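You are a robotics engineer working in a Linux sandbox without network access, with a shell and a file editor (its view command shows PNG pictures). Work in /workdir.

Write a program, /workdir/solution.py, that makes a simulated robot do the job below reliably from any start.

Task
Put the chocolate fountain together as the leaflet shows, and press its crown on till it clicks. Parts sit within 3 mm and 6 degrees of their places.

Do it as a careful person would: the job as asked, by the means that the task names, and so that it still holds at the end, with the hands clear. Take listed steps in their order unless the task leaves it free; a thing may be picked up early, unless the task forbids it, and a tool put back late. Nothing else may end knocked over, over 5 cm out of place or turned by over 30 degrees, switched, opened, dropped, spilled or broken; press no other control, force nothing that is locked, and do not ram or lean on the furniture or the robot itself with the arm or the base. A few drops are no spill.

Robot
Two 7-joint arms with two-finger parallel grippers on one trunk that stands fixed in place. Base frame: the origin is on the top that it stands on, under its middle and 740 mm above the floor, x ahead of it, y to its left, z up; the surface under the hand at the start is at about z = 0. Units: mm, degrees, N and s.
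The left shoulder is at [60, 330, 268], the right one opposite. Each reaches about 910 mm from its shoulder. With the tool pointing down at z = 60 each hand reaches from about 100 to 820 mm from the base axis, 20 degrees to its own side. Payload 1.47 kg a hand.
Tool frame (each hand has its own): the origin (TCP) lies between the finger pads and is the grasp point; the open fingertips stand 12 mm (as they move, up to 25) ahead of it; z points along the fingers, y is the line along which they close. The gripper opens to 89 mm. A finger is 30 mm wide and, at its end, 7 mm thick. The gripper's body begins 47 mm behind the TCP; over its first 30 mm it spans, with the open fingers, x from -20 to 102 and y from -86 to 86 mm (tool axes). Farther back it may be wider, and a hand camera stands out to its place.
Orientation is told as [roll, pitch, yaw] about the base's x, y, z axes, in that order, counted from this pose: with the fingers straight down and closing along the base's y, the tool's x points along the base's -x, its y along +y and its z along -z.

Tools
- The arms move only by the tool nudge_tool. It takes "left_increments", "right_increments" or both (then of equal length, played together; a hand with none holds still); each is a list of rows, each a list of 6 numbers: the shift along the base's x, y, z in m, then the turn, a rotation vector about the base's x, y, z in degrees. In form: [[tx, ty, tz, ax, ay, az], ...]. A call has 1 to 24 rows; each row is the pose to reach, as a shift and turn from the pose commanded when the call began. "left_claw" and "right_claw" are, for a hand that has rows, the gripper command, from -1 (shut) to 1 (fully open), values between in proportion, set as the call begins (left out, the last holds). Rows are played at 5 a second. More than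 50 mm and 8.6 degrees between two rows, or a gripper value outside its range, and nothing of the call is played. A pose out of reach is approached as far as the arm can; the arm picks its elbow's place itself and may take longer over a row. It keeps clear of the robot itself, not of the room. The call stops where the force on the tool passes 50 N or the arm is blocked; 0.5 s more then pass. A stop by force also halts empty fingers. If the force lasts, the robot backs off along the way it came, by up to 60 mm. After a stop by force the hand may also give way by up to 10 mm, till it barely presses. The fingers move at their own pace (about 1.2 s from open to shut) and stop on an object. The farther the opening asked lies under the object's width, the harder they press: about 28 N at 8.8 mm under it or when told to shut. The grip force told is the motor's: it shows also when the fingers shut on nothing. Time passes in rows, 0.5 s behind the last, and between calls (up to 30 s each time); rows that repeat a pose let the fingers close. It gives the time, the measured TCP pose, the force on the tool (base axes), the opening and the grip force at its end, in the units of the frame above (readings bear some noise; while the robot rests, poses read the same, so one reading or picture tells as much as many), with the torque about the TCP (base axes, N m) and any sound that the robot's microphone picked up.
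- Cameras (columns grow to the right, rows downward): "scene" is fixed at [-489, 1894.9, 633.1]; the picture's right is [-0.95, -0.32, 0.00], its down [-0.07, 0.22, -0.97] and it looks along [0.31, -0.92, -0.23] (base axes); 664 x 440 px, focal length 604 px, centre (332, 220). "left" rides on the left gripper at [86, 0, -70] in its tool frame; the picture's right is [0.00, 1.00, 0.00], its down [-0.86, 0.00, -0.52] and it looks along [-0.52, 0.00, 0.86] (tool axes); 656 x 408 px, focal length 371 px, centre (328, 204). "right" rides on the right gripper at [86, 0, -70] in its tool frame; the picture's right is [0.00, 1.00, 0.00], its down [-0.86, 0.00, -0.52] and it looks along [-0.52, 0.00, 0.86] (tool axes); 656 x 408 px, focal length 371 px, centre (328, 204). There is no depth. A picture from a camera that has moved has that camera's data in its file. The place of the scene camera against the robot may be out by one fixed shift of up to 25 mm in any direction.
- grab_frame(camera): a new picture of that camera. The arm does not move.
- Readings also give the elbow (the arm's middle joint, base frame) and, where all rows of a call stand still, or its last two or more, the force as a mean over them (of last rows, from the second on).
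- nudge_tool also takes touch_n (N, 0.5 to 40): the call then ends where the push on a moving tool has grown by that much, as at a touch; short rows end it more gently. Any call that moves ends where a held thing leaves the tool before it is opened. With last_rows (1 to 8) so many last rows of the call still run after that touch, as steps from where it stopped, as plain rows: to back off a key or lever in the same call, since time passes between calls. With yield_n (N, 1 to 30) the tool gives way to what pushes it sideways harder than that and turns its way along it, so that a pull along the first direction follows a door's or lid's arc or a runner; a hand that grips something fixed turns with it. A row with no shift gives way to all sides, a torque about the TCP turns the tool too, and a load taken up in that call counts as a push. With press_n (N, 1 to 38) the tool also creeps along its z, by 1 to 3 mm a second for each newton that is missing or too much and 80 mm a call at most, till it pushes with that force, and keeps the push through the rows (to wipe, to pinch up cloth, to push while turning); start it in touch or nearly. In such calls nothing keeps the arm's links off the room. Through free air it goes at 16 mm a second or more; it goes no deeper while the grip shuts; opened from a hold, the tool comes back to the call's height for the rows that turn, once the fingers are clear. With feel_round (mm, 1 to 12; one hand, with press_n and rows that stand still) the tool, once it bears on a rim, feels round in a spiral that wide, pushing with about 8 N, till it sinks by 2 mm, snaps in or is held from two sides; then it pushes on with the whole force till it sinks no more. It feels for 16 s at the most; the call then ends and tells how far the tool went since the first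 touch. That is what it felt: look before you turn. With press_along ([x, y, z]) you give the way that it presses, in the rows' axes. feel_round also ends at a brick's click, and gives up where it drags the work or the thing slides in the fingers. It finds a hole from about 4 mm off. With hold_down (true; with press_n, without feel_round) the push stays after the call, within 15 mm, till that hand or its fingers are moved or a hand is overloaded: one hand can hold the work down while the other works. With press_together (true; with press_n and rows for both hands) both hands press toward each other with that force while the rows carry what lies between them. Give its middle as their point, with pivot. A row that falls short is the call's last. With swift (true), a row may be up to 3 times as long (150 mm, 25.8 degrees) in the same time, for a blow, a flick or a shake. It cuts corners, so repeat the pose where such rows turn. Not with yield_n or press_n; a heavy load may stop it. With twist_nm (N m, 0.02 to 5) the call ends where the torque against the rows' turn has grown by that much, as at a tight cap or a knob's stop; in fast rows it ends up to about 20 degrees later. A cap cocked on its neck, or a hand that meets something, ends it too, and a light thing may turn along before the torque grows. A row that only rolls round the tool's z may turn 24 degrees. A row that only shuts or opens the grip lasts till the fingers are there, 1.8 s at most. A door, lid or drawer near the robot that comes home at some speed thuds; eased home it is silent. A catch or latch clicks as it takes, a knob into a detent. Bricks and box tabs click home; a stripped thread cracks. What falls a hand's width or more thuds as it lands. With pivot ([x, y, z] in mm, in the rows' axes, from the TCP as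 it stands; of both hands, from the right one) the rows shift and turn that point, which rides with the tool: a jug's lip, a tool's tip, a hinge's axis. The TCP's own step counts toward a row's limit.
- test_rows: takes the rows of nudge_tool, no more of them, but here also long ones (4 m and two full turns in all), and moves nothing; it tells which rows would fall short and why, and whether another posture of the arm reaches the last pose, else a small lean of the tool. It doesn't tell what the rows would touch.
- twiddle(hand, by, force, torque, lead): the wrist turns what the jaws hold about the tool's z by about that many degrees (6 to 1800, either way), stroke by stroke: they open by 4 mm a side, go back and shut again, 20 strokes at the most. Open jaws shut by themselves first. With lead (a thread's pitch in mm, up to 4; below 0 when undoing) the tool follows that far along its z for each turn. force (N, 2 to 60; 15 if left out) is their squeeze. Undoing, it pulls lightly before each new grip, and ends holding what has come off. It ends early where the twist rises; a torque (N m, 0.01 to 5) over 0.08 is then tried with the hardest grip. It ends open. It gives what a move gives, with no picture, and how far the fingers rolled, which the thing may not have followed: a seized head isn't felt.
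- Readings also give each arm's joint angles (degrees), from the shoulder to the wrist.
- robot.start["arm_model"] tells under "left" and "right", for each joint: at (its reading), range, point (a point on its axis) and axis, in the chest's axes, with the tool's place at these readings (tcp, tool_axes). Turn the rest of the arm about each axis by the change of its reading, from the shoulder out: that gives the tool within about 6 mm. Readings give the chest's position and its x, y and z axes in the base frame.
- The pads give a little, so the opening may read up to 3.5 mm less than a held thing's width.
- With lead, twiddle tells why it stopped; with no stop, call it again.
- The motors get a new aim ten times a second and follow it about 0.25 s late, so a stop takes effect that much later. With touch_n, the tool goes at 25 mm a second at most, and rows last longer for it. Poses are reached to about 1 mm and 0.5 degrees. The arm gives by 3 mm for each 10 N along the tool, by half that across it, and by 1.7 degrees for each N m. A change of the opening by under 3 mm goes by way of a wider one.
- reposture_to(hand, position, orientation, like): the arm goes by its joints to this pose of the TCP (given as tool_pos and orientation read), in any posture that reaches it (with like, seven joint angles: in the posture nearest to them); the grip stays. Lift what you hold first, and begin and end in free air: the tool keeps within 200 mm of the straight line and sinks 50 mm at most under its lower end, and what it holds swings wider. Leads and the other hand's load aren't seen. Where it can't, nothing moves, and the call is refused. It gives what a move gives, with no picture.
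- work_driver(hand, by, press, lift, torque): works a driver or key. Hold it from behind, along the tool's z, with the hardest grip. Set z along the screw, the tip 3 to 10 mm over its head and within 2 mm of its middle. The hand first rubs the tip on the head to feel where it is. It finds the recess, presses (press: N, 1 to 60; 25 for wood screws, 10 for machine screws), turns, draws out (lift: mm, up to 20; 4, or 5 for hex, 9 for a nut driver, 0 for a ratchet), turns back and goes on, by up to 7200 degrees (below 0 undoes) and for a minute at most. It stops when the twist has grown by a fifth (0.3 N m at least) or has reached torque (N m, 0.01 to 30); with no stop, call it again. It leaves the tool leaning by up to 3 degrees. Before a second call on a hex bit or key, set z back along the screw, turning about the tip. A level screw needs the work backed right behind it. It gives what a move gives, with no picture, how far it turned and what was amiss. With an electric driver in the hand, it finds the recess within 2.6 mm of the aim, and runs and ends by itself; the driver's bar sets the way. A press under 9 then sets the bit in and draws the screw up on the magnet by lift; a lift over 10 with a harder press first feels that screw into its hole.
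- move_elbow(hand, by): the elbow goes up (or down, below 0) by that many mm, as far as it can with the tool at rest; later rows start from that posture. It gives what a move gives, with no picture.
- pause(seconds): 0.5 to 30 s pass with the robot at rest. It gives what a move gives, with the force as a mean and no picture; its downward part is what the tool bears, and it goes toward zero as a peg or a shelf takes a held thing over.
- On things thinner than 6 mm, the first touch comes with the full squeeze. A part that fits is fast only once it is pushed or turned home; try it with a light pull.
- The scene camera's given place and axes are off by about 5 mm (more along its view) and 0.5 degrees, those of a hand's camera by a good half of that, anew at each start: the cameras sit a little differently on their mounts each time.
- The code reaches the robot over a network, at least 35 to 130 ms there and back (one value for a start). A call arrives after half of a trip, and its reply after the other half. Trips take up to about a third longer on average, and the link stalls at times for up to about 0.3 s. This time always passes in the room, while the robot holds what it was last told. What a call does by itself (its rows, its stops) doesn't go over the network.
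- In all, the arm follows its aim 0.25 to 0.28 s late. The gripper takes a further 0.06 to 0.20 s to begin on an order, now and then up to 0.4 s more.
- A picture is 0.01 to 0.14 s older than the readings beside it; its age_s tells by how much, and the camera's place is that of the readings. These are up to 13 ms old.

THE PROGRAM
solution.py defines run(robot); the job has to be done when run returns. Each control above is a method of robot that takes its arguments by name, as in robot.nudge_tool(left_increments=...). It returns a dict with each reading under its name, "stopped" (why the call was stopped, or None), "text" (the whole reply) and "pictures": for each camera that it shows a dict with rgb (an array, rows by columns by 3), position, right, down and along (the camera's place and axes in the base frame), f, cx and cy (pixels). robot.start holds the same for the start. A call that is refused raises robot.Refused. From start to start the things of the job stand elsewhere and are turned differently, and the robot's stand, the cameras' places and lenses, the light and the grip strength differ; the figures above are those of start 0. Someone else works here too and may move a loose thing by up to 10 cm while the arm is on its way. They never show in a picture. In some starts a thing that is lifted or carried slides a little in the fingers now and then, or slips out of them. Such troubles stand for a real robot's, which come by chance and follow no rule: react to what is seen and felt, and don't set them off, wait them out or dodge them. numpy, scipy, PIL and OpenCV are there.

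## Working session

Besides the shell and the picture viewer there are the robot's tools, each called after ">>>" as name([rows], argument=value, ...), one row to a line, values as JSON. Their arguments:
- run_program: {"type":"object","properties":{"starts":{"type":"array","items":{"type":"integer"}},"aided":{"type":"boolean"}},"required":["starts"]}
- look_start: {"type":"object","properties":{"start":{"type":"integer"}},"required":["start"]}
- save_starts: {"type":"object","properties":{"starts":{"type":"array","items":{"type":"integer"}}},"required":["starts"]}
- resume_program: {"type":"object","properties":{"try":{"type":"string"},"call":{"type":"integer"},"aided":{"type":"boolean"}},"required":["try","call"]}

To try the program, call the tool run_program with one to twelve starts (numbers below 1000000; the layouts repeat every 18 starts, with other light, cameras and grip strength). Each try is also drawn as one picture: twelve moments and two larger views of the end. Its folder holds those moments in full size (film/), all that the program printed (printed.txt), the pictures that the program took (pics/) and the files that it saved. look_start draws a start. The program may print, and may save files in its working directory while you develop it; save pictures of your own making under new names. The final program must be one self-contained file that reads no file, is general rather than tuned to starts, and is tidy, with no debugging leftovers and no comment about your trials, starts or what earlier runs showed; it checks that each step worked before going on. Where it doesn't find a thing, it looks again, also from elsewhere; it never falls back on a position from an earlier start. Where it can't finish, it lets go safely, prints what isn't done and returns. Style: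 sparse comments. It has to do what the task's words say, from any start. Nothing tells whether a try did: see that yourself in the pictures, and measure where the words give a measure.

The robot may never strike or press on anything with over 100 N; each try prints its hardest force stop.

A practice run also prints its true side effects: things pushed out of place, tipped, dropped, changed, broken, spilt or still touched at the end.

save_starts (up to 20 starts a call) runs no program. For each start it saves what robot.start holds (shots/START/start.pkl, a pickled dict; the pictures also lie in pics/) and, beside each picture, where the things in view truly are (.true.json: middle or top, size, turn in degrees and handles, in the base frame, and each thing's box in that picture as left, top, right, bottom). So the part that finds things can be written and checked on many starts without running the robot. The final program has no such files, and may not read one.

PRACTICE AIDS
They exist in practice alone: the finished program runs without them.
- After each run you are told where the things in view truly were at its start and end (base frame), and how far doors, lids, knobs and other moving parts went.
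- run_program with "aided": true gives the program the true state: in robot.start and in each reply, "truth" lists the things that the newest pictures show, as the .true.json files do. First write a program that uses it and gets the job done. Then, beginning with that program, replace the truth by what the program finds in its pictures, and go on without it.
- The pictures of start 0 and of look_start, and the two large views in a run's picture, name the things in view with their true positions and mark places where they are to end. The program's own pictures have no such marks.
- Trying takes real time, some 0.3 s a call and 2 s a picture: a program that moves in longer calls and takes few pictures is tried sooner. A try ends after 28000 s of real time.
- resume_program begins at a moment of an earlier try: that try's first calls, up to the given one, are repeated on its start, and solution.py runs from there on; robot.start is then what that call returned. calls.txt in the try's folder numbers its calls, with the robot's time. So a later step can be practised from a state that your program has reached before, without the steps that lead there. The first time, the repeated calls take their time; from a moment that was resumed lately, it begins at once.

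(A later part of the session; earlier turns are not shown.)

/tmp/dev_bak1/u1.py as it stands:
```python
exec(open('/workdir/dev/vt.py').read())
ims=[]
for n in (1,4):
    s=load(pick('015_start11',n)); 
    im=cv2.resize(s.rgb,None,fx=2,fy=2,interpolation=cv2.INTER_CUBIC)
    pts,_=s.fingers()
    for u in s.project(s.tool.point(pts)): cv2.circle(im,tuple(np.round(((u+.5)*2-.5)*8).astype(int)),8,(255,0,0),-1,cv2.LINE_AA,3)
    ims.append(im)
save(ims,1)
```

```bash
cd /workdir && cat dev/p6_job.py dev/x_log.py
```

```text
# --------------------------------------------------------------------- job

class Grip:
    """How a part is held and fitted. A hold is a lean, a point on the pads (tool x, and mm behind
    the fingertips) and that point's height on the part. The part's foot is clear of the fountain
    at the height hover, and its close fit begins at the height mouth."""

    def __init__(self, width, holds, hover, mouth):
        self.width, self.holds, self.hover, self.mouth = width, holds, hover, mouth
        self.opening = width + 26

    def tools(self, part, hold):
        """The tool poses, all round the part, that take it by this hold."""
        lean, x, inset, height = hold
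        pad = np.array([x, 0, tip_reach(self.width) - inset])
        return [part @ Pose(UP * height - axes @ pad, axes)
                for axes in (attitude(yaw, lean) for yaw in YAWS)]


# Leaning, the hand lets the column pass between its palm and its camera.
COLLAR_HOLD = (-42, -6, 2, 31)
GRIPS = {
    "basin": Grip(26, [(0, 0, 0, 5.5)], 170, 73),
    "auger": Grip(10, [(0, 0, 0, 128.5)], 125, 90),
    "column": Grip(34, [(0, 0, 0, 115), (-30, -2, 14, 133), (-55, 0, 14, 133)], 255, 74),
    "large tier": Grip(53, [COLLAR_HOLD], 245, 122),
    "medium tier": Grip(47, [COLLAR_HOLD], 245, 154),
    "small tier": Grip(41, [COLLAR_HOLD], 245, 190),
    "crown": Grip(54, [(-44, -7, 9, 27.5)], 255, 206),
}
APPROACH = 80.0
PROBES = np.vstack([np.zeros(3), circle(1.2, 0, 5), circle(2.5, 0, 7)])


def straightened(part):
    return Pose(part.place, None, part.name) if part.tilt < 2.5 else part


class Job(Finder):
    def __init__(self, robot):
        super().__init__(robot)
        self.anchors, self.origins = {}, {}
        self.measured, self.onlooker = False, False

    def mark(self):
        """The part by which the fountain is best found from above."""
        return "basin" if "basin" in self.stack else "base"

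    def over_fountain(self, place, within=25):
        return np.linalg.norm((place - self.centre())[:2]) < within

    def seated(self, part):
        return (self.over_fountain(part.place, 5) and part.tilt < 5
                and part.place[2] < SEATS[part.name] + (8 if part.name == "auger" else 4.5)
                and (part.name != "crown" or self.clicked))

    def foot(self, hand):
        return self.held(hand).place[2]

    # Taking a part

    def entries_at(self, hand, load, place, depth, near):
        poses = [Pose(place, turn(2, yaw)) @ load.inverse() for yaw in YAWS]
        space = self.space(hand, GRIPS[load.name].opening, near, alone=True)
        return self.entries(hand, poses, depth, space, twist=load.name == "auger")

    def seat_entries(self, hand, load):
        seat = SEATS[load.name]
        return self.entries_at(hand, load, self.centre() + UP * seat, GRIPS[load.name].hover - seat,
                               self.stack)

    def reach_for(self, name):
        """Brings the best suited hand over a part. Returns the hand and its hold on the part."""
        part, grip = straightened(self.parts[name]), GRIPS[name]
        near, choices = [name] + self.stack * self.over_fountain(part.place).item(), []
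        for hand, (rank, hold) in itertools.product(HANDS, enumerate(grip.holds)):
            tools = grip.tools(part, hold)
            high, costs, passing = self.entries(hand, tools, APPROACH,
                                                self.space(hand, grip.opening, near, alone=True))
            if np.isfinite(costs).any():
                over, placing, _ = self.seat_entries(hand, tools[0].inverse() @ part)
                costs = costs + (placing + 0.5 * strain(high[:, None], over)).min(1, initial=np.inf)
                across = max(part.place[1] * (-1 if hand == "left" else 1), 0) / 150
                choices.append((costs.min() + rank + across, hand, hold, (high, costs, passing)))
        cost, hand, hold, taking = min(choices, key=lambda c: c[0], default=(np.inf,) * 4)
        if not np.isfinite(cost):
            self.forget(name)
            raise Trouble(f"no hand can take the {name} to the fountain")
        self.arrive(hand, *taking)
        self.set_fingers(hand, grip.opening)
        return hand, hold

    def grasp_pose(self, hand, name, hold):
        """The tool pose for a hold that is nearest to the tool's attitude."""
        part = straightened(self.parts[name])
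        return GRIPS[name].tools(part.moved(spin=part.axes[:, 2] * self.yaw(hand, part.axes)), hold)[0]

    def take(self, name):
        grip, shots, before = GRIPS[name], [], self.parts[name]
        hand, hold = self.reach_for(name)
        for allowed in (15, 5):
            shots.append(self.watch(hand, name))
            if distance(self.parts[name], before) > allowed:
                raise Trouble(f"the {name} has moved")
            before = self.parts[name]
            if len(shots) == 1:
                self.glide(hand, self.grasp_pose(hand, name, hold).moved(UP * 40), 12)
        self.note(self.spot(shots, before, 2) or before)
        goal = self.grasp_pose(hand, name, hold)
        if self.glide(hand, goal, 4, touch=5):
            if np.linalg.norm(self.tool(hand).place - goal.place) > 4:
                raise Trouble(f"the fingers met something on the way to the {name}")
            self.rise(hand, 1.0)
        there = self.spot([self.look(hand)], self.parts[name], 8)
        if there and distance(there, self.parts[name]) > 5:
            raise Trouble(f"the {name} has moved")
        self.set_fingers(hand, 0)
        if abs(self.gap(hand) - grip.width) > 4:
            self.set_fingers(hand, grip.opening)
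            raise Trouble(f"the fingers missed the {name}")
        part = self.parts.pop(name)
        self.origins.setdefault(name, part.place)
        load = self.tool(hand).inverse() @ part
        self.loads[hand] = load.moved((0, -load.at(hold[3])[1], 0))
        self.anchors[hand] = self.loads[hand]
        self.check_load(hand, self.look(hand))
        self.rise(hand, grip.hover - self.foot(hand) if self.over_fountain(part.place) else APPROACH, 12)
        return hand

    def check_load(self, hand, shot):
        """Measures how the part sits in the fingers, starting from how it was last known to."""
        part, others = shot.tool @ self.anchors[hand], list(self.parts.values())
        y, axis, none = shot.tool.axes[:, 1], part.axes[:, 2], np.zeros(3)
        slides = grid((np.r_[np.cross(y, axis), none], 4, 0.8), (np.r_[axis, none], 14, 1.0),
                      (np.r_[none, y], 9, 1.0))
        guesses = search([shot], part, others, slides, 4, part.local(shot.tool.at(15))[2])
        fits = [best_fit([shot], [guess], others, across=2.0, up=2.0, tilt=1.5)
                for guess in [part] + guesses]
        # The more a fit has the part turned in the fingers, the better it has to be.
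        found, share, _ = max(fits, key=lambda f: evidence(f) / (1 + 0.06 * (part.inverse() @ f[0]).tilt))
        if share > SURE:
            self.loads[hand] = shot.tool.inverse() @ found
            if np.linalg.norm(found.place - part.place) > 3:
                self.anchors[hand] = self.loads[hand]

    # Fitting a part

    def carry(self, hand, place, pace=25.0, touch=None):
        """Moves the held part, upright, till its foot is at a place."""
        part = self.held(hand)
        upright = part.moved(spin=unit(np.cross(part.axes[:, 2], UP)) * part.tilt)
        return self.glide(hand, Pose(place, upright.axes) @ self.loads[hand].inverse(), pace, touch)

    def inspect(self):
        """Measures the fountain from two sides with a free hand."""
        name, shots = self.mark(), []
        if name not in self.parts:
            self.hunt(name)
        hand = self.free_hand(self.centre())
        for distances in ((230, 300), (160, 220, 280)):
            before = self.parts[name]
            self.view(hand, self.centre() + UP * 70, distances, self.other_yaws(hand) if shots else YAWS)
            shots.append(self.watch(hand, name))
        if distance(self.parts[name], before) > 5:
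            raise Trouble("the fountain has moved")
        self.note(self.spot(shots, self.parts[name], 2) or self.parts[name])
        self.measured = True

    def blind(self, hand):
        """Whether the held part hides the fountain from its own hand's camera."""
        load = self.loads[hand]
        aside = np.hypot(*load.local(CAMERA.place)[:2])
        return load.name == "basin" or load.name == "column" and aside < 25

    def bring(self, hand):
        """Brings the held part over the fountain, with the other hand looking on if need be."""
        postures, costs, passing = self.seat_entries(hand, self.loads[hand])
        self.onlooker |= self.blind(hand)
        if self.onlooker and np.isfinite(costs).any():
            needed = self.balls(hand, passing[np.argmin(costs + self.effort(hand, postures))])
            self.park(other(hand), needed, viewpoints(self.centre() + UP * 40, (330, 420), (10, 25)))
        self.arrive(hand, postures, costs, passing)

    def sight(self, shot):
        """Measures the fountain past the held part. Tells whether it is seen."""
        mark, others = self.parts["column" if "column" in self.stack else "basin"], self.things()
        guesses = [mark] + search([shot], mark, others, shifts(14, 0.7), 2)
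        seen, share, count = best_fit([shot], guesses, others)
        if share > SURE and count > 30:
            self.note(seen)
            return True
        return False

    def look_on(self, hand):
        """Tells whether an idle hand sees the fountain where it was."""
        mark = self.parts[self.mark()]
        seen = self.spot([self.look(hand)], mark, 12)
        return seen and distance(seen, mark) < 7

    def aim(self, hand):
        """Measures the held part and the fountain under it, and lines the two up."""
        name = self.loads[hand].name
        for _ in range(5):
            shot = self.look(hand)
            self.check_load(hand, shot)
            there = not self.blind(hand) and self.sight(shot)
            if not (there or self.onlooker and self.look_on(other(hand))):
                self.measured, self.onlooker = False, True
                raise Trouble("the fountain is not seen where it was")
            part = self.held(hand)
            if self.over_fountain(part.place, 2) and part.tilt < 1.5:
                return
            self.carry(hand, self.centre() + UP * (GRIPS[name].hover - 10), 6)
        raise Trouble(f"the {name} cannot be lined up")

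    def insert(self, hand):
        """Lowers the held part onto its seat, feeling round where it catches."""
        name = self.loads[hand].name
        grip, seat = GRIPS[name], SEATS[name]
        for count, probes in enumerate((PROBES[:6], PROBES[:6], PROBES)):
            way = -1 if count % 2 else 1
            self.aim(hand)
            if name == "auger":
                self.swivel(hand, -55 * way)
            caught = self.carry(hand, self.centre() + UP * (grip.mouth + 8), 4, touch=4)
            for probe in probes:
                if caught:
                    self.rise(hand, 3)
                height = self.foot(hand) if caught else grip.mouth + 5
                self.carry(hand, self.centre() + probe + UP * height, 3)
                caught = self.carry(hand, self.centre() + probe + UP * (seat - 4), 3, touch=3)
                engaging = name == "auger" and self.foot(hand) < grip.mouth + 2
                if engaging:
                    self.engage(hand, way)
                for force in (7, 10, 12):
                    if seat + 2.5 < self.foot(hand) < grip.mouth - 3:
                        self.press(hand, seat - 4, force)
                if self.foot(hand) < seat + 4:
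                    return
                if engaging:
                    break
            self.rise(hand, grip.hover - 10 - self.foot(hand), 10)
        raise Trouble(f"the {name} does not go on")

    def press(self, hand, height, force, pace=2.0):
        """Pushes the held part straight down, till its foot is at a height or the force is felt."""
        self.glide(hand, self.tool(hand).moved(UP * (height - self.foot(hand))), pace, force)

    def swivel(self, hand, angle, pace=5.0, **options):
        """Turns the held part about its upright axis."""
        pivot = self.held(hand).place - self.tool(hand).place
        count = int(abs(angle) / pace) + 1
        rows = [(0, 0, 0, 0, 0, angle * k / count) for k in range(1, count + 1)]
        return self.nudge(hand, rows, pivot=pivot.tolist(), **options)

    def engage(self, hand, way):
        """Turns the auger on the drive till its socket takes the square."""
        for _ in range(2):
            if self.swivel(hand, way * 55, 3.0, press_n=4, twist_nm=0.08):
                break
        if self.foot(hand) < GRIPS["auger"].mouth - 3:
            self.swivel(hand, -way * 8, 3.0)

    def release(self, hand):
        part = self.held(hand)
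        del self.loads[hand]
        self.parts[part.name] = part
        self.set_fingers(hand, GRIPS[part.name].opening)
        near = [p for p in self.parts.values() if np.linalg.norm((p.place - part.place)[:2]) < 30]
        top = max(p.at(p.shape.height)[2] for p in near)
        self.rise(hand, top + 60 - self.tool(hand).place[2], 15)

    def click(self, hand):
        for force in (10, 15, 20):
            if not self.clicked:
                self.press(hand, self.foot(hand) - 6, force, 0.7)
        if not self.clicked:
            raise Trouble("the crown does not click")

    def set_down(self, hand):
        """Puts the held part back, on a free place where a part has stood."""
        load = self.loads[hand]
        for place in (self.origins[load.name], self.origins["basin"]):
            spot = self.resting(load.name, place)
            if all(distance(spot, part) > spot.shape.radius + part.shape.radius
                   for part in self.parts.values()):
                self.arrive(hand, *self.entries_at(hand, load, place, APPROACH, []))
                self.check_load(hand, self.look(hand))
                self.carry(hand, place + UP * 30, 10, touch=4)
                self.carry(hand, place - UP * 10, 3, touch=3)
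                return self.release(hand)
        raise Trouble(f"there is no place to put the {load.name} down")

    # The whole job

    def find_again(self, name):
        """Looks for a lost part, first on the fountain if it was lost there."""
        near = name in self.last_seen and self.over_fountain(self.last_seen[name], 120)
        found = near and self.examine(name)
        if found:
            self.note(found)
        else:
            self.hunt(name)

    def add(self, name):
        """One attempt at putting a part on the fountain."""
        if not self.measured:
            self.inspect()
        if name not in [part.name for part in self.things()]:
            self.find_again(name)
        if self.loads or not self.seated(self.parts[name]):
            hand = next(iter(self.loads), None) or self.take(name)
            self.bring(hand)
            self.insert(hand)
            if name == "crown":
                self.click(hand)
            self.release(hand)
            seen = self.on_fountain([self.look(hand)], name)
            if not (seen and self.seated(seen)):
                self.forget(name)
                self.measured = False
                raise Trouble(f"the {name} is not seen on its seat")
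        self.stack.append(name)
        self.note(self.parts["base"])
        self.onlooker = False

    def recover(self, unload=False):
        """Lets things come to rest and lifts the hands clear, emptying them if asked."""
        with contextlib.suppress(Trouble):
            self.call("pause", seconds=2)
        for hand in HANDS:
            with contextlib.suppress(Trouble):
                self.back_off(hand)
        for hand in list(self.loads) * unload:
            with contextlib.suppress(Trouble):
                self.set_down(hand)

    def persist(self, step, *arguments):
        for attempt in range(1, 13):
            try:
                return step(*arguments)
            except Trouble as trouble:
                print(f"Trying again: {trouble}.")
                self.recover(unload=attempt % 4 == 0)
        raise Hopeless("too many attempts failed")

    def assemble(self):
        self.persist(self.survey)
        for name in GRIPS:
            self.persist(self.add, name)

    def withdraw(self):
        """Lets go of anything still held, and takes the hands away from the fountain."""
        if self.loads:
            self.recover(unload=True)
        for hand in list(self.loads):
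            with contextlib.suppress(Trouble):
                self.press(hand, -10, 4, 5.0)
                self.release(hand)
        for hand in HANDS if "base" in self.parts else ():
            room = beads(self.centre(), self.centre() + UP * 220, 60, 0.4)
            with contextlib.suppress(Trouble):
                if self.crowding(hand, None, room)[0] > 0.5:
                    self.park(hand, room)


def run(robot):
    job = Job(robot)
    try:
        job.assemble()
        print("The fountain is assembled and its crown has clicked.")
    except Hopeless as reason:
        missing = [name for name in GRIPS if name not in job.stack]
        print(f"Not done, since {reason}. Not fitted: {', '.join(missing)}.")
    job.withdraw()


import pickle,time,sys,builtins,traceback
np.set_printoptions(precision=1,suppress=True,linewidth=200)
_F=[]
def log(*a):
    if not _F: _F.append(open('log.txt','w',buffering=1))
    builtins.print(*a,file=_F[0])
def print(*a): builtins.print(*a); log('>>',*a)
TRUTH={}
def _true(n):
    for k,t in TRUTH.items():
        if n in k and 'tray' not in k: return t
_D=[0]; _N=[0]
def _fmt(a):
    if isinstance(a,Pose): return f'{a.name or ""}{a.place.round(1).tolist()}t{a.tilt:.1f}'
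    if isinstance(a,(str,int,bool)) or a is None: return str(a)
    if isinstance(a,float): return f'{a:.1f}'
    if isinstance(a,np.ndarray) and a.size<4: return str(a.round(1).tolist())
    return '.'
def _wrap(cls,name):
    f=getattr(cls,name)
    def g(self,*a,**k):
        log('  '*_D[0]+f'[{self.reading["time"]:.0f}] {name}('+','.join(_fmt(x) for x in a)+')'); _D[0]+=1; t0=time.process_time()
        try:
            o=f(self,*a,**k)
            if name=='candidates': log('  '*_D[0]+'=',*[_fmt(p)+'!'*bool(pl) for p,pl in o[:4]],'true',(_true(a[1]) or {}).get('centre'))
            if name in('confirm','on_fountain','lying'): log('  '*_D[0]+'=',_fmt(o))
            return o
        finally:
            _D[0]-=1
            if time.process_time()-t0>8 and _D[0]>0: log('  '*_D[0]+f'  ({name} cpu {time.process_time()-t0:.1f})')
    setattr(cls,name,g)
for _n in 'survey add take reach_for watch inspect bring aim insert engage release back_off park hunt confirm candidates set_down on_fountain examine withdraw lying'.split():
    if hasattr(Job,_n): _wrap(Job,_n)
_call=Cell.call
def call(self,control,**k):
    old=self.reading
    try: return _call(self,control,**k)
    except self.robot.Refused as e: log('REFUSED',e); raise
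    finally:
        r=self.reading
        if r is not old and control!='pause':
            h=k.get('hand') or ('left' if 'left_increments' in k else 'right')
            ex=' | '.join(l for l in r['text'].split('chest axes')[1].split('\n')[1:] if not l.startswith('stopped'))
            st=(r['stopped'] or '').replace('the force on the tool changed by as much as was asked','TOUCH').split('; the commanded')[0]
            log('  '*_D[0]+f'{control[:3]} {h[0]}',r[h+'_tool_pos'],r[h+'_orientation'],'F',r[h+'_ft_force'],'gap',r[h+'_finger_gap'],
                  (np.round(r[h+'_joint angles']).astype(int).tolist() if control[0]=='r' else ''),(f'foot {self.held(h).place.round(1)}' if h in self.loads else ''),('Tz %.2f'%r[h+'_wrist_torque'][2] if 'pivot' in k else ''),st,ex)
Cell.call=call
_look=Cell.look
def look(self,hand):
    grab=self.robot.grab_frame; box={}
    class R:
        def grab_frame(_,**k): box['o']=grab(**k); return box['o']
    real=self.robot; self.robot=R()
    try: shot=_look(self,hand)
    finally: self.robot=real
    now={t['name']:t for t in box['o'].get('truth') or []}; TRUTH.update(now); _N[0]+=1; shot.n=_N[0]
    tag=sys._getframe(1).f_code.co_name
    pickle.dump(dict(box['o']['pictures'][hand],cam=hand,truth=dict(TRUTH),fresh=list(now),read={k:v for k,v in self.reading.items() if k not in('pictures','truth')},mount=self.mounts[hand].copy(),
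        things=[(p.name,p.place,p.axes) for p in self.things()],held=[l.name for l in self.loads.values()],stack=list(self.stack),anchors={h:(a.place,a.axes,0) for h,a in self.anchors.items()}),open('%03d_%s.pkl'%(_N[0],tag),'wb'))
    return shot
Cell.look=look
_fit=best_fit
def best_fit(shots,gs,*a,**k):
    part=gs[0]; o=_fit(shots,gs,*a,**k); t=_true(part.name); f=sys._getframe(1); tags=[]
    while f and len(tags)<4:
        if f.f_code.co_name not in('g','<genexpr>','<listcomp>','measure','spot'): tags.append(f.f_code.co_name)
        f=f.f_back
    if tags[0] not in('candidates','check_load','on_fountain'):
        log('  '*_D[0]+f'~{tags[0]} #{shots[-1].n}',_fmt(o[0]),f'share {o[1]:.2f} n {o[2]}',*(('err',o[0].middle-t['centre'],'tilt',t['tilt'],'yaw',t['yaw']) if t else ()))
    return o
_cl=Job.check_load
def check_load(self,hand,shot):
    _cl(self,hand,shot); p=self.held(hand); t=_true(p.name); _,sh,n=fit([shot],p,list(self.parts.values()),freedom(p,across=.1),(2,))
    log('  '*_D[0]+f'~load #{shot.n}',_fmt(p),f'share {sh:.2f} n {n}',*(('err',p.middle-t['centre'],'tilt',t['tilt'],'yaw',t['yaw']) if t else ()))
Job.check_load=check_load
_cal=calibrate
def calibrate(shots,*a):
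    o=_cal(shots,*a)
    if a[0]: log('  '*_D[0]+'mount',[[round(float(v),2) for v in s.mount] for s in shots[:2]])
    return o
_run=run
def run(robot):
    t0=time.process_time()
    try: _run(robot)
    except Exception: log(traceback.format_exc()); raise
    log(f'cpu {time.process_time()-t0:.0f}')
```

```bash
cd /workdir && cat dev/vt.py dev/u1.py dev/sum.py dev/sub.py dev/x_exp.py dev/fk.sh; head -c 5000 runs/019_start118/log.txt; ls runs | tail -20; df -h /workdir | tail -1
```

```text
import pickle,glob,sys,time
for _f in sorted(glob.glob('/workdir/dev/p[0-9]*.py')): exec(open(_f).read())
from PIL import Image
np.set_printoptions(precision=2,suppress=True,linewidth=200)
_START=pickle.load(open('/workdir/shots/0/start.pkl','rb'))
class _R:
    def __init__(s): s.start=_START
def load(f,mount=None):
    d=pickle.load(open(f,'rb')); r=_R(); c=Cell(r); c.reading=d['read']; h=d['cam']
    c.mounts[h]=d['mount'] if mount is None else mount
    r.grab_frame=lambda camera:{'pictures':{camera:d}}
    s=c.look(h); s.d=d; s.cell=c; s.hand=h; s.file=f
    s.things={n:Pose(p,a,n) for n,p,a in d['things']}
    s.truth={n:Pose(np.array(t['centre'])-UP*SHAPES[n].height/2,None,n) for n in SHAPES for k,t in d['truth'].items() if n in k and 'tray' not in k}
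    s.raw={n:t for n in SHAPES for k,t in d['truth'].items() if n in k and 'tray' not in k}
    return s
def pick(run,n): return glob.glob(f'/workdir/runs/{run}/{n:03d}_*.pkl')[0]
def draw(s,parts,k=2,others=(),gain=1.0):
    im=cv2.resize((255*(s.rgb/255.)**gain).astype('u1'),None,fx=k,fy=k,interpolation=cv2.INTER_CUBIC)
    for p,col in parts:
        pts,_=s.outline(p,others)
        for u in s.project(p.point(pts)): cv2.circle(im,tuple(np.round(((u+.5)*k-.5)*8).astype(int)),8,col,-1,cv2.LINE_AA,3)
    return im
def save(ims,cols,name='/workdir/pics/v.png'):
    ims=list(ims); 
    while len(ims)%cols: ims.append(ims[0]*0)
    Image.fromarray(np.vstack([np.hstack(ims[i:i+cols]) for i in range(0,len(ims),cols)])).save(name)
exec(open('/workdir/dev/vt.py').read())
ims=[]
a=sys.argv[1:]
for r,n in zip(a[::2],a[1::2]):
    for k in n.split(','):
        s=load(pick(r,int(k))); im=s.rgb.copy(); cv2.putText(im,f'{r} #{k}',(5,15),0,.5,(255,255,0)); ims.append(im)
save(ims,2)
import sys,re,glob
for d in sys.argv[1:]:
    L=open(d+'/log.txt').read().split('\n'); out=[]
    for l in L:
        s=l.strip()
        if re.match(r'(~|=|nud|rep|mount|AID|\(|\[\d+\] )',s):
            m=re.match(r'\[(\d+)\] (add|aim|hunt|confirm|set_down|examine|inspect|lying)\((.*?)[,)\[]',s)
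            if m: out.append({'add':f'\n  {m[1]}s {m[3]}:','aim':'a','confirm':'c','hunt':f'hunt({m[3]})'}.get(m[2],m[2]))
            if 'TOUCH' in s: out.append('t')
            if 'heard' in s: out.append('['+s[s.index('heard'):][:40]+']')
            m=re.search(r'stopped[^|]*',s)
            if m and 'TOUCH' not in m[0] and 'torque grew' not in m[0]: out.append('['+m[0][:150]+']')
        elif s and 'is assembled' not in s: out.append('<<'+s[:170]+'>>')
    print(d,' '.join(out))
def sub(p,*pairs):
    s=open(p).read()
    for a,b in pairs:
        assert s.count(a)==1,(p,a,s.count(a))
        s=s.replace(a,b)
    open(p,'w').write(s)
def cut(p,a,b,new):
    s=open(p).read(); i=s.index(a); j=s.index(b,i) if b else len(s)
    open(p,'w').write(s[:i]+new+s[j:])

def run(robot):
    import pickle
    st=pickle.load(open('/workdir/shots/11/start.pkl','rb'))
    robot.start['arm_model']=st['arm_model']
    job=Job(robot); arm=job.arms['left']
    np.set_printoptions(precision=0,suppress=True,linewidth=200)
    a=job.joints('left'); print(a, job.joints('right'), job.tool('left').place)
    job.loads['left']=Pose((0,0,29),TOOL_DOWN,'basin')
    job.parts={n:job.resting(n,p) for n,p in {'base':(170,-5),'auger':(196,186),'column':(204,447),'large tier':(353,-220),'medium tier':(227,-317),'small tier':(215,-195),'crown':(92,-189)}.items()}
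    def go(q):
        place,axes=arm.tool(q); ang=Rotation.from_matrix(axes[0]@TOOL_DOWN).as_euler('xyz',degrees=True)
        try:
            job.call('reposture_to',hand='left',position=place[0].tolist(),orientation=ang.tolist(),like=q.tolist()); print('ok',q,job.joints('left'),job.reading['time'],job.space('left').gaps(q)); return True
        except robot.Refused as e: print('refused',q,place[0],job.space('left').gaps(q),e); return False
    poses=[Pose((x,y,z),turn(2,yaw)@job.loads['left'].axes.T) for yaw in YAWS[::3] for x,y,z in ((330,340,380),(360,200,420),(260,520,380),(280,300,520))]
    Q=job.postures('left',poses); c=job.space('left').cost(Q)
    for g in ranked(Q,c+job.effort('left',Q)):
        r=job.space('left').route(a,g,job.rng,110); print('goal',g,r)
        if r: 
            for f in (1,.8,.6,.4,.2,.1):
                if go(a+(r[0]-a)*f): break
            for k in range(1,6): go(a+(r[0]-a)*k/5)
            break
#!/bin/bash
cd /workdir; (OMP_NUM_THREADS=1 python dev/fake.py "range(0,18,2)" $1 > /tmp/a.txt 2>&1 & OMP_NUM_THREADS=1 python dev/fake.py "range(1,18,2)" $1 > /tmp/b.txt 2>&1; wait; cat /tmp/a.txt /tmp/b.txt | uniq | cut -c1-260 | head -60)
[0] survey()
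  nud l [428.3, 175.2, 298.3] [0.0, 0.0, 0.0] F [-0.7, -0.2, 0.8] gap 88.8     
  nud r [375.3, -111.0, 338.1] [0.0, 0.0, 0.0] F [0.3, 0.2, 1.1] gap 88.7     
  rep r [467.1, -120.4, 437.2] [15.0, 21.9, -70.2] F [-0.3, -0.4, 0.9] gap 88.7 [24, -15, -6, 105, 21, 76, -92]    
  rep r [268.6, -348.7, 335.5] [0.0, 31.3, -150.1] F [0.4, 0.3, 0.5] gap 88.7 [-32, -76, -3, 156, 25, 86, -62]    
  rep l [259.6, 135.8, 335.5] [0.0, 31.1, 75.3] F [0.1, 0.6, 0.1] gap 88.8 [23, -48, -3, 144, 29, 82, -87]    
  rep l [264.3, 360.0, 335.5] [0.0, 31.0, 165.2] F [0.0, 0.9, 0.5] gap 88.8 [-41, -82, 2, 157, 27, 86, -53]    
  rep r [259.0, -145.2, 336.0] [-0.2, 30.9, -75.0] F [-0.3, -0.3, 0.2] gap 88.7 [1, -49, 9, 142, 37, 91, -99]    
  [14] candidates(.,basin)
    = basin[351.8, 349.7, 4.7]t0.6! true [356.0, 349.0, 23.0]
  [14] candidates(.,base)
    = base[256.2, 44.8, 0.0]t0.0 true [258.0, 42.0, 45.0]
  [14] candidates(.,large tier)
    = large tier[361.4, -168.9, 4.9]t0.6! large tier[195.3, 624.8, 0.0]t0.0 large tier[536.9, -69.2, -0.2]t0.3 true [366.0, -166.0, 23.0]
  [14] candidates(.,medium tier)
    = medium tier[219.8, -266.9, 5.1]t0.4! medium tier[214.6, -133.0, 3.6]t0.3 medium tier[544.2, -68.4, -0.5]t0.2 true [224.0, -265.0, 23.0]
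  [14] candidates(.,small tier)
    = small tier[213.6, -129.8, 3.9]t0.6! small tier[546.9, -70.5, 0.3]t0.1 true [218.0, -128.0, 23.0]
  mount [[-0.37, 2.12, 0.28, -0.55, 0.21, 0.05], [0.41, -1.31, 6.77, -0.54, 0.04, 0.01]]
  [14] hunt(base,.)
    [14] candidates(.,base,0.6)
      = base[258.3, 43.1, 0.0]t0.0! true [258.0, 42.0, 45.0]
  [14] hunt(column,.)
    [14] candidates(.,column,0.6)
      = column[263.8, 173.0, 2.6]t0.4 column[546.3, -67.4, 3.4]t0.2 true [265.0, 172.0, 73.0]
    [14] confirm(column[263.8, 173.0, 2.6]t0.4)
      rep l [333.1, 134.8, 279.8] [-0.1, 0.0, 150.2] F [-0.1, 0.1, 0.5] gap 88.8 [11, -30, 20, 134, 10, 74, -4]    
      [33] candidates(.,column)
        = column[263.2, 173.0, -1.2]t0.1 column[242.8, 184.4, 1.3]t1.3 true [265.0, 172.0, 73.0]
      ~confirm #5 column[263.2, 173.0, -1.2]t0.1 share 0.53 n 233 err [-1.9  0.8 -1.2] tilt 0 yaw -89.0
      ~confirm #5 column[263.2, 173.0, -1.2]t0.1 share 0.53 n 233 err [-1.9  0.8 -1.2] tilt 0 yaw -89.0
      ~confirm #5 column[242.7, 184.4, 1.3]t1.2 share 0.37 n 218 err [-23.8  12.8   1.3] tilt 0 yaw -89.0
      = column[263.2, 173.0, -1.2]t0.1
  [33] hunt(auger,.)
    [33] candidates(.,auger,0.6)
      = auger[220.7, 275.0, 7.5]t0.3 true [221.0, 275.0, 81.0]
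    [33] confirm(auger[220.7, 275.0, 7.5]t0.3)
      rep l [297.4, 253.8, 284.6] [0.1, -0.1, 164.9] F [0.3, 0.3, -0.8] gap 88.8 [7, -47, 8, 145, 6, 82, -4]    
      [43] candidates(.,auger)
        = true [221.0, 275.0, 81.0]
      ~confirm #6 auger[220.9, 274.2, 8.2]t0.2 share 0.29 n 146 err [ 0.1 -1.   0.2] tilt 0 yaw 88.0
      = None
    rep l [262.4, 361.1, 367.8] [0.1, 12.2, -134.9] F [0.1, -0.7, 0.2] gap 88.8 [-17, -62, 8, 140, 1, 92, 33]    
    [47] candidates(.,auger,0.6)
      = auger[220.4, 274.2, 8.7]t0.4 true [221.0, 275.0, 81.0]
    rep r [262.2, -238.2, 367.0] [0.0, 12.1, -135.0] F [-0.1, -0.3, 0.3] gap 88.7 [0, -60, 8, 140, 15, 91, -39]    
    [57] candidates(.,auger,0.6)
      = auger[220.4, 274.2, 8.7]t0.4 true [221.0, 275.0, 81.0]
    rep r [282.4, 47.4, 310.1] [0.1, 12.0, -45.0] F [0.4, 0.1, -0.8] gap 88.7 [28, -11, 23, 115, 17, 74, -89]    
    [67] candidates(.,auger,0.0)
      = auger[220.4, 274.3, 8.7]t0.4 true [221.0, 275.0, 81.0]
    rep r [281.2, -388.6, 343.3] [0.1, 49.8, 45.0] F [-0.2, 0.2, 0.4] gap 88.7 [-57, -40, 54, 126, -12, 106, 116]    
    [81] candidates(.,auger,0.0)
      = auger[220.4, 274.3, 8.7]t0.4 true [221.0, 275.0, 81.0]
      (candidates cpu 9.0)
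    rep l [147.1, 584.3, 367.3] [0.2, 11.8, -74.8] F [0.8, -0.2, -0.6] gap 88.8 [-40, -51, -14, 135, -20, 88, 55]    
    [92] candidates(.,auger,0.0)
      = auger[220.4, 274.5, 9.9]t0.4 auger[-8.0, 674.8, 9.0]t0.3 true [221.0, 275.0, 81.0]
      (candidates cpu 9.6)
    [92] confirm(auger[-8.0, 674.8, 9.0]t0.3)
      rep l [-49.5, 697.2, 234.8] [-0.3, -0.4, -29.9] F [-0.4, 0.2, -0.4] gap 88.8 [-64, -21, -39, 132, -14, 66, 56]    
      [103] candidates(.,auger)
        = true [221.0, 275.0, 81.0]
      ~confirm #12 auger[-15.8, 666.0, 6.0]t0.1 share 0.10 n 168 err [-236.9  390.9   -2. ] tilt 0 yaw 88.0
      = None
    rep l [444.4, 373.2, 367.4] [-0.1, 12.0, -119.9] F [-0.1, -0.3, -0.4] gap 88.8 [-18, -24, 14, 119, -4, 78, 56]    
    [107] candidates(.,auger,0.0)
      = auger[220.7, 274.3, 10.6]t0.3 auger[-8.0, 674.8, 9.0]t0.3 true [221.0, 275.0, 81.0]
      (candidates cpu 10.5)
    rep r [364.3, -197.2, 286.1] [0.1, 50.2, 104.8] F [0.1, -0.3, -0.2] gap 88.7 [-32, -42, 69, 129, -11, 81, 104]    
    [119] candidates(.,auger,0.0)
      = auger[220.7, 274.3, 10.6]t0.3 auger[-8.0, 674.8, 9.0]t0.3 true [221.0, 275.0, 81.0]
      (candidates cpu 11.3)
    rep r [214.5, -162.7, 367.0] [-0.1, 12.1, 164.8] F [1.4, 0.7, 0.0] gap 88.7 [0, -66, 27, 135, 18, 96, 3015_start6
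015_start8
015_start9
016_start11
018_start0
018_start1
018_start11
018_start12
018_start14
018_start15
018_start2
018_start3
019_start0
019_start105
019_start111
019_start115
019_start118
019_start12
019_start16
019_start17
/dev/vda        252G  5.4G   76G   7% /
```

```bash
cd /workdir && ls runs/019_start118 | head -50; ls shots/118 shots/118/pics; cat shots/118/pics/*scene*.true.json | head -c 3000
```

```text
001_survey.pkl
002_survey.pkl
003_survey.pkl
004_survey.pkl
005_confirm.pkl
006_confirm.pkl
007_sweep.pkl
008_sweep.pkl
009_sweep.pkl
010_sweep.pkl
011_sweep.pkl
012_confirm.pkl
013_sweep.pkl
014_sweep.pkl
015_sweep.pkl
016_sweep.pkl
calls.txt
film
film.png
log.txt
pics
printed.txt
solution.py
shots/118:
pics
start.pkl

shots/118/pics:
000_left.json
000_left.png
000_left.true.json
000_right.json
000_right.png
000_right.true.json
000_scene.json
000_scene.png
000_scene.true.json
{"time_s": 0.0, "things": [{"name": "fountain base", "centre": [258.0, 42.0, 45.0], "size": [144.0, 144.0, 90.0], "yaw": -79.0, "tilt": 0, "foot_top_z": [0.0, 90.0], "box": [275, 204, 337, 268]}, {"name": "fountain basin", "centre": [356.0, 349.0, 23.0], "size": [172.0, 172.0, 37.0], "yaw": 88.0, "tilt": 0, "foot_top_z": [4.0, 41.0], "box": [167, 265, 216, 346]}, {"name": "auger", "centre": [221.0, 275.0, 81.0], "size": [24.0, 24.0, 146.0], "yaw": 88.0, "tilt": 0, "foot_top_z": [8.0, 154.0], "box": [229, 310, 251, 328]}, {"name": "fountain column", "centre": [265.0, 172.0, 73.0], "size": [52.0, 52.0, 146.0], "yaw": -89.0, "tilt": 0, "foot_top_z": [0.0, 146.0], "box": [247, 254, 277, 288]}, {"name": "large tier", "centre": [366.0, -166.0, 23.0], "size": [128.0, 128.0, 38.0], "yaw": 90.0, "tilt": 0, "foot_top_z": [4.0, 42.0], "box": [307, 126, 358, 174]}, {"name": "medium tier", "centre":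 [224.0, -265.0, 23.0], "size": [104.0, 104.0, 38.0], "yaw": 66.0, "tilt": 0, "foot_top_z": [4.0, 42.0], "box": [381, 139, 423, 178]}, {"name": "small tier", "centre": [218.0, -128.0, 23.0], "size": [82.0, 82.0, 38.0], "yaw": -166.0, "tilt": 0, "foot_top_z": [4.0, 42.0], "box": [350, 182, 384, 214]}, {"name": "fountain crown", "centre": [475.0, -414.0, 14.0], "size": [54.0, 54.0, 28.0], "yaw": 44.0, "tilt": 0, "foot_top_z": [0.0, 28.0], "box": [356, 48, 376, 70]}, {"name": "fountain leaflet", "centre": [597.0, 38.0, 133.0], "size": [420.0, 193.0, 265.0], "yaw": -86.0, "tilt": 0, "foot_top_z": [0.0, 265.0], "box": [89, 6, 292, 234]}, {"name": "tier tray", "centre": [307.0, -211.0, 6.0], "size": [260.0, 280.0, 12.0], "yaw": -90.0, "tilt": 0, "foot_top_z": [0.0, 12.0], "box": [288, 88, 437, 222]}, {"name": "basin tray", "centre": [316.0, 346.0, 12.0], "size": [260.0, 280.0, 23.0], "yaw": -92.0, "tilt": 0, "foot_top_z": [0.0, 23.0], "box": [167, 238, 276, 406]}, {"name": "green t-shirt", "centre": [612.0, 467.0, 32.0], "corners": [[520.0, 493.0, 2.0], [608.0, 379.0, 3.0], [701.0, 414.0, 21.0], [609.0, 580.0, 4.0]], "top_z": 112.0, "box": [22, 228, 81, 320]}]}
```

```bash
cd /workdir && python dev/u1.py 019_start118 2,3,5,6,7,13
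```

```text
(no output)
```

View /workdir/pics/v.png

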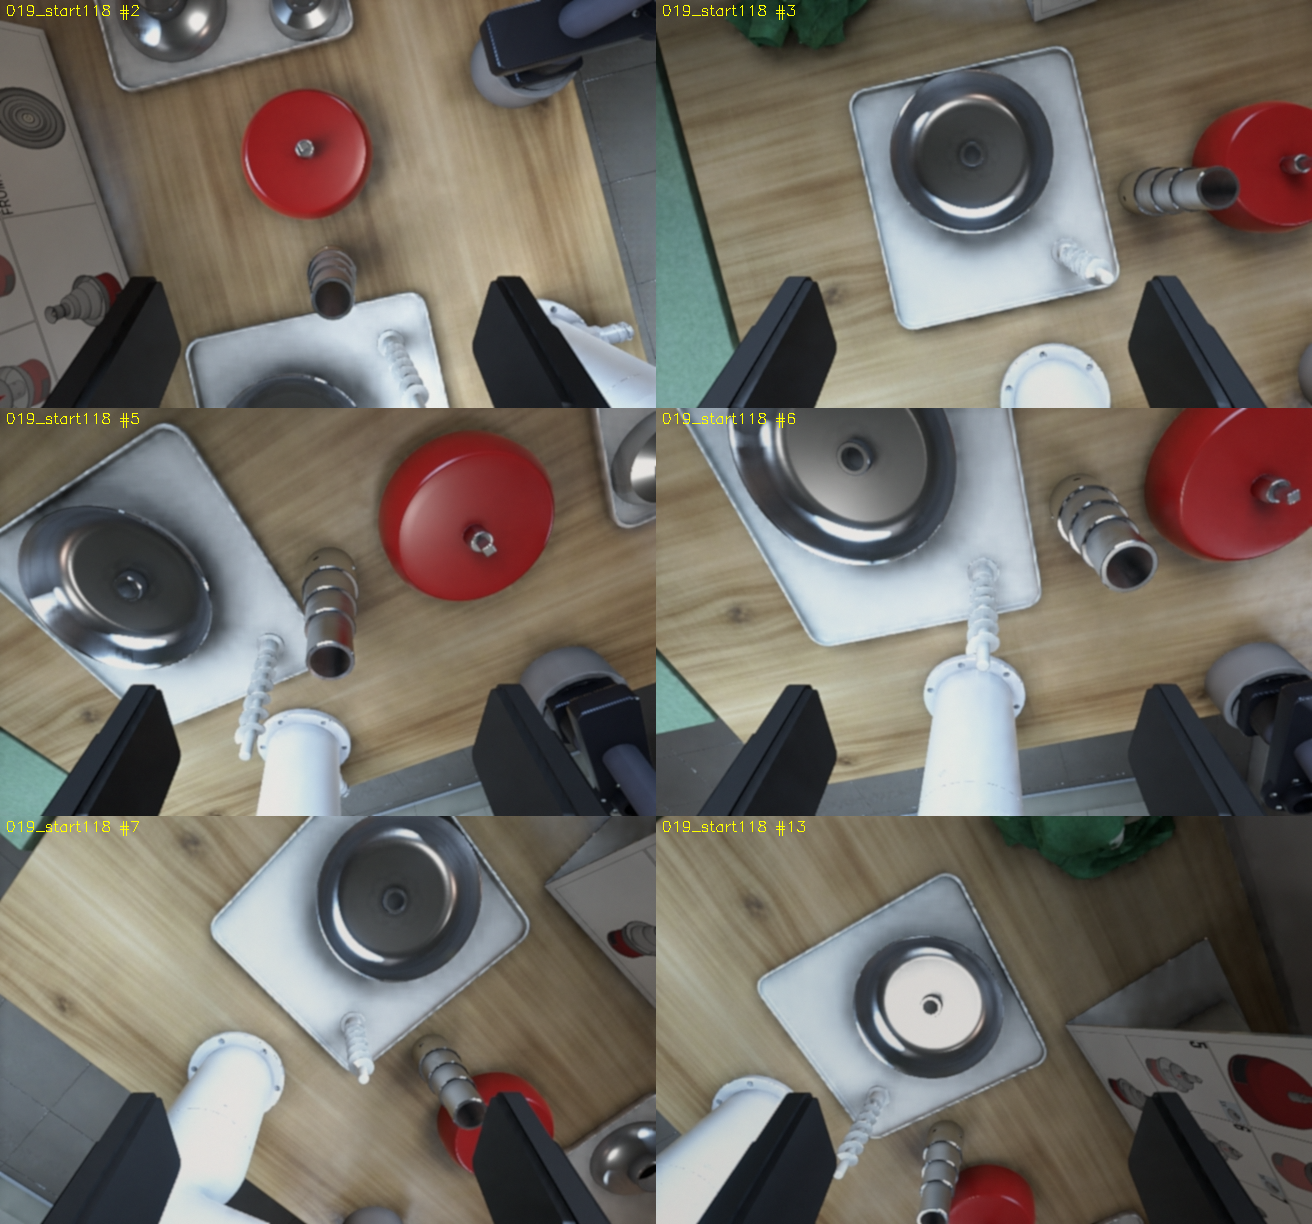

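```bash
cd /workdir && for d in runs/01[4-9]_*; do [ -f $d/printed.txt ] && echo "$(basename $d): $(grep -h 'Trying again' $d/printed.txt | sed 's/Trying again: the //' | tr '\n' ' ' | cut -c1-260)"; done
```

```text
014_start0: left hand fell short. left hand fell short. left hand fell short. left hand fell short. left hand fell short. left hand fell short. left hand fell short. left hand fell short. 
014_start10: 
014_start11: 
014_start12: 
014_start6: 
014_start7: basin does not go on. large tier slipped out of the fingers. large tier has moved. 
014_start8: 
014_start9: 
015_start0: fountain has moved. fountain has moved. fountain has moved. fountain has moved. fountain has moved. fountain has moved. fountain has moved. fountain has moved. 
015_start10: auger is not where it was. 
015_start11: base is not where it was. fountain has moved. left arm finds no way. fountain has moved. left arm finds no way. left arm finds no way. left arm finds no way. left arm finds no way. 
015_start6: column is not where it was. fountain has moved. crown has moved. 
015_start8: 
015_start9: small tier slipped out of the fingers. 
016_start11: 
018_start0: column does not go on. column does not go on. column does not go on. column does not go on. column has moved. column does not go on. column does not go on. column does not go on. fingers missed the column. column does not go on. column is not seen on its seat.
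018_start1: 
018_start11: small tier slipped out of the fingers. 
018_start12: column does not go on. column does not go on. column does not go on. 
018_start14: medium tier slipped out of the fingers. 
018_start15: 
018_start2: 
018_start3: 
019_start0: 
019_start105: 
019_start111: small tier cannot be lined up. small tier cannot be lined up. 
019_start115: fountain is not seen where it was. large tier does not go on. crown slipped out of the fingers. crown slipped out of the fingers. crown slipped out of the fingers. crown is not where it was. 
019_start118: 
019_start12: column slipped out of the fingers. column is not where it was. column is not where it was. 
019_start16: basin slipped out of the fingers. 
019_start17: fingers missed the medium tier. medium tier has moved. 
```

```bash
cd /workdir && grep -n -B7 -A2 'slipped' runs/019_start115/log.txt | cut -c1-230 | head -60; cat runs/019_start115/printed.txt | tail -20 | cut -c1-200
```

```text
579-      ~watch #93 crown[385.5, -558.1, 2.6]t0.3 share 0.71 n 129 err [ 0.6 -0.2 -1.4] tilt 0 yaw 33.0
580-    ~take #93 crown[385.7, -557.7, 3.3]t0.7 share 0.72 n 238 err [ 0.7  0.2 -0.7] tilt 0 yaw 33.0
581-    nud r [387.0, -555.3, 44.1] [0.7, 44.0, 75.3] F [0.7, -0.4, 0.7] gap 79.9     
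582-    ~take #94 crown[385.1, -557.6, 3.0]t0.6 share 0.68 n 160 err [ 0.1  0.5 -1. ] tilt 0 yaw 33.0
583-    nud r [387.0, -555.3, 44.3] [0.7, 44.0, 75.3] F [-0.3, -0.6, -0.2] gap 53.6     
584-    ~load #95 crown[386.4, -558.3, 4.9]t0.8 share 0.81 n 152 err [0.2 0.6 0.9] tilt 0 yaw 33.0
585-    nud r [387.0, -556.2, 122.4] [0.4, 43.8, 75.2] F [0.1, -0.1, -0.6] gap 0.1    stopped in row 8 (right hand): the held thing left the tool 
586:>> Trying again: the crown slipped out of the fingers.
587-[638] back_off(left)
588-[638] back_off(right)
--
611-      ~watch #101 crown[378.9, -558.2, 2.5]t0.4 share 0.68 n 131 err [ 1.   0.9 -1.5] tilt 0 yaw 40.0
612-    ~take #101 crown[378.9, -558.4, 4.6]t0.2 share 0.74 n 240 err [0.9 0.6 0.6] tilt 0 yaw 40.0
613-    nud r [379.1, -554.4, 45.5] [-0.1, 44.3, 74.8] F [-0.2, 0.0, 0.0] gap 80.2     
614-    ~take #102 crown[378.6, -558.9, 3.5]t0.6 share 0.69 n 168 err [ 0.7  0.  -0.5] tilt 0 yaw 40.0
615-    nud r [379.2, -554.2, 45.5] [-0.1, 44.2, 74.8] F [-1.0, -0.5, -1.2] gap 52.8     
616-    ~load #103 crown[378.3, -558.7, 4.9]t0.8 share 0.79 n 157 err [0.1 0.2 0.9] tilt 0 yaw 40.0
617-    nud r [379.6, -553.2, 123.1] [-0.3, 44.0, 74.9] F [0.0, 0.0, -0.1] gap 0.0    stopped in row 8 (right hand): the held thing left the tool 
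618:>> Trying again: the crown slipped out of the fingers.
619-[664] back_off(left)
620-[664] back_off(right)
--
645-    nud r [378.5, -563.1, 44.6] [0.0, 43.9, 60.2] F [-0.5, 0.5, 0.0] gap 80.3     
646-    ~take #110 crown[376.4, -564.1, 4.7]t0.5 share 0.55 n 157 err [ 0.4  2.  -3.3] tilt 13 yaw 42.0
647-    nud r [378.7, -563.1, 44.1] [-0.3, 44.3, 59.9] F [0.2, -0.4, 0.4] gap 53.1     
648-    ~load #111 crown[378.2, -565.2, 3.1]t1.5 share 0.46 n 144 err [ 0.1  1.2 -5. ] tilt 13 yaw 41.0
649-    nud r [379.0, -562.5, 125.0] [-0.3, 44.3, 59.9] F [0.1, 0.3, -0.1] gap 53.1  foot [ 378.5 -564.6   84. ]   
650-  [688] bring(right)
651-    rep r [374.2, -308.3, 235.1] [-5.2, 46.2, 75.4] F [0.3, 4.8, 1.9] gap 0.0 [-47, -37, 68, 136, -10, 77, 117]   stopped (right hand): the held thing left the tool 
652:>> Trying again: the crown slipped out of the fingers.
653-[692] back_off(left)
654-[692] back_off(right)
Trying again: the fountain is not seen where it was.
Trying again: the large tier does not go on.
Trying again: the crown slipped out of the fingers.
Trying again: the crown slipped out of the fingers.
Trying again: the crown slipped out of the fingers.
Trying again: the crown is not where it was.
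Not done, since the crown is nowhere to be seen. Not fitted: crown.
```

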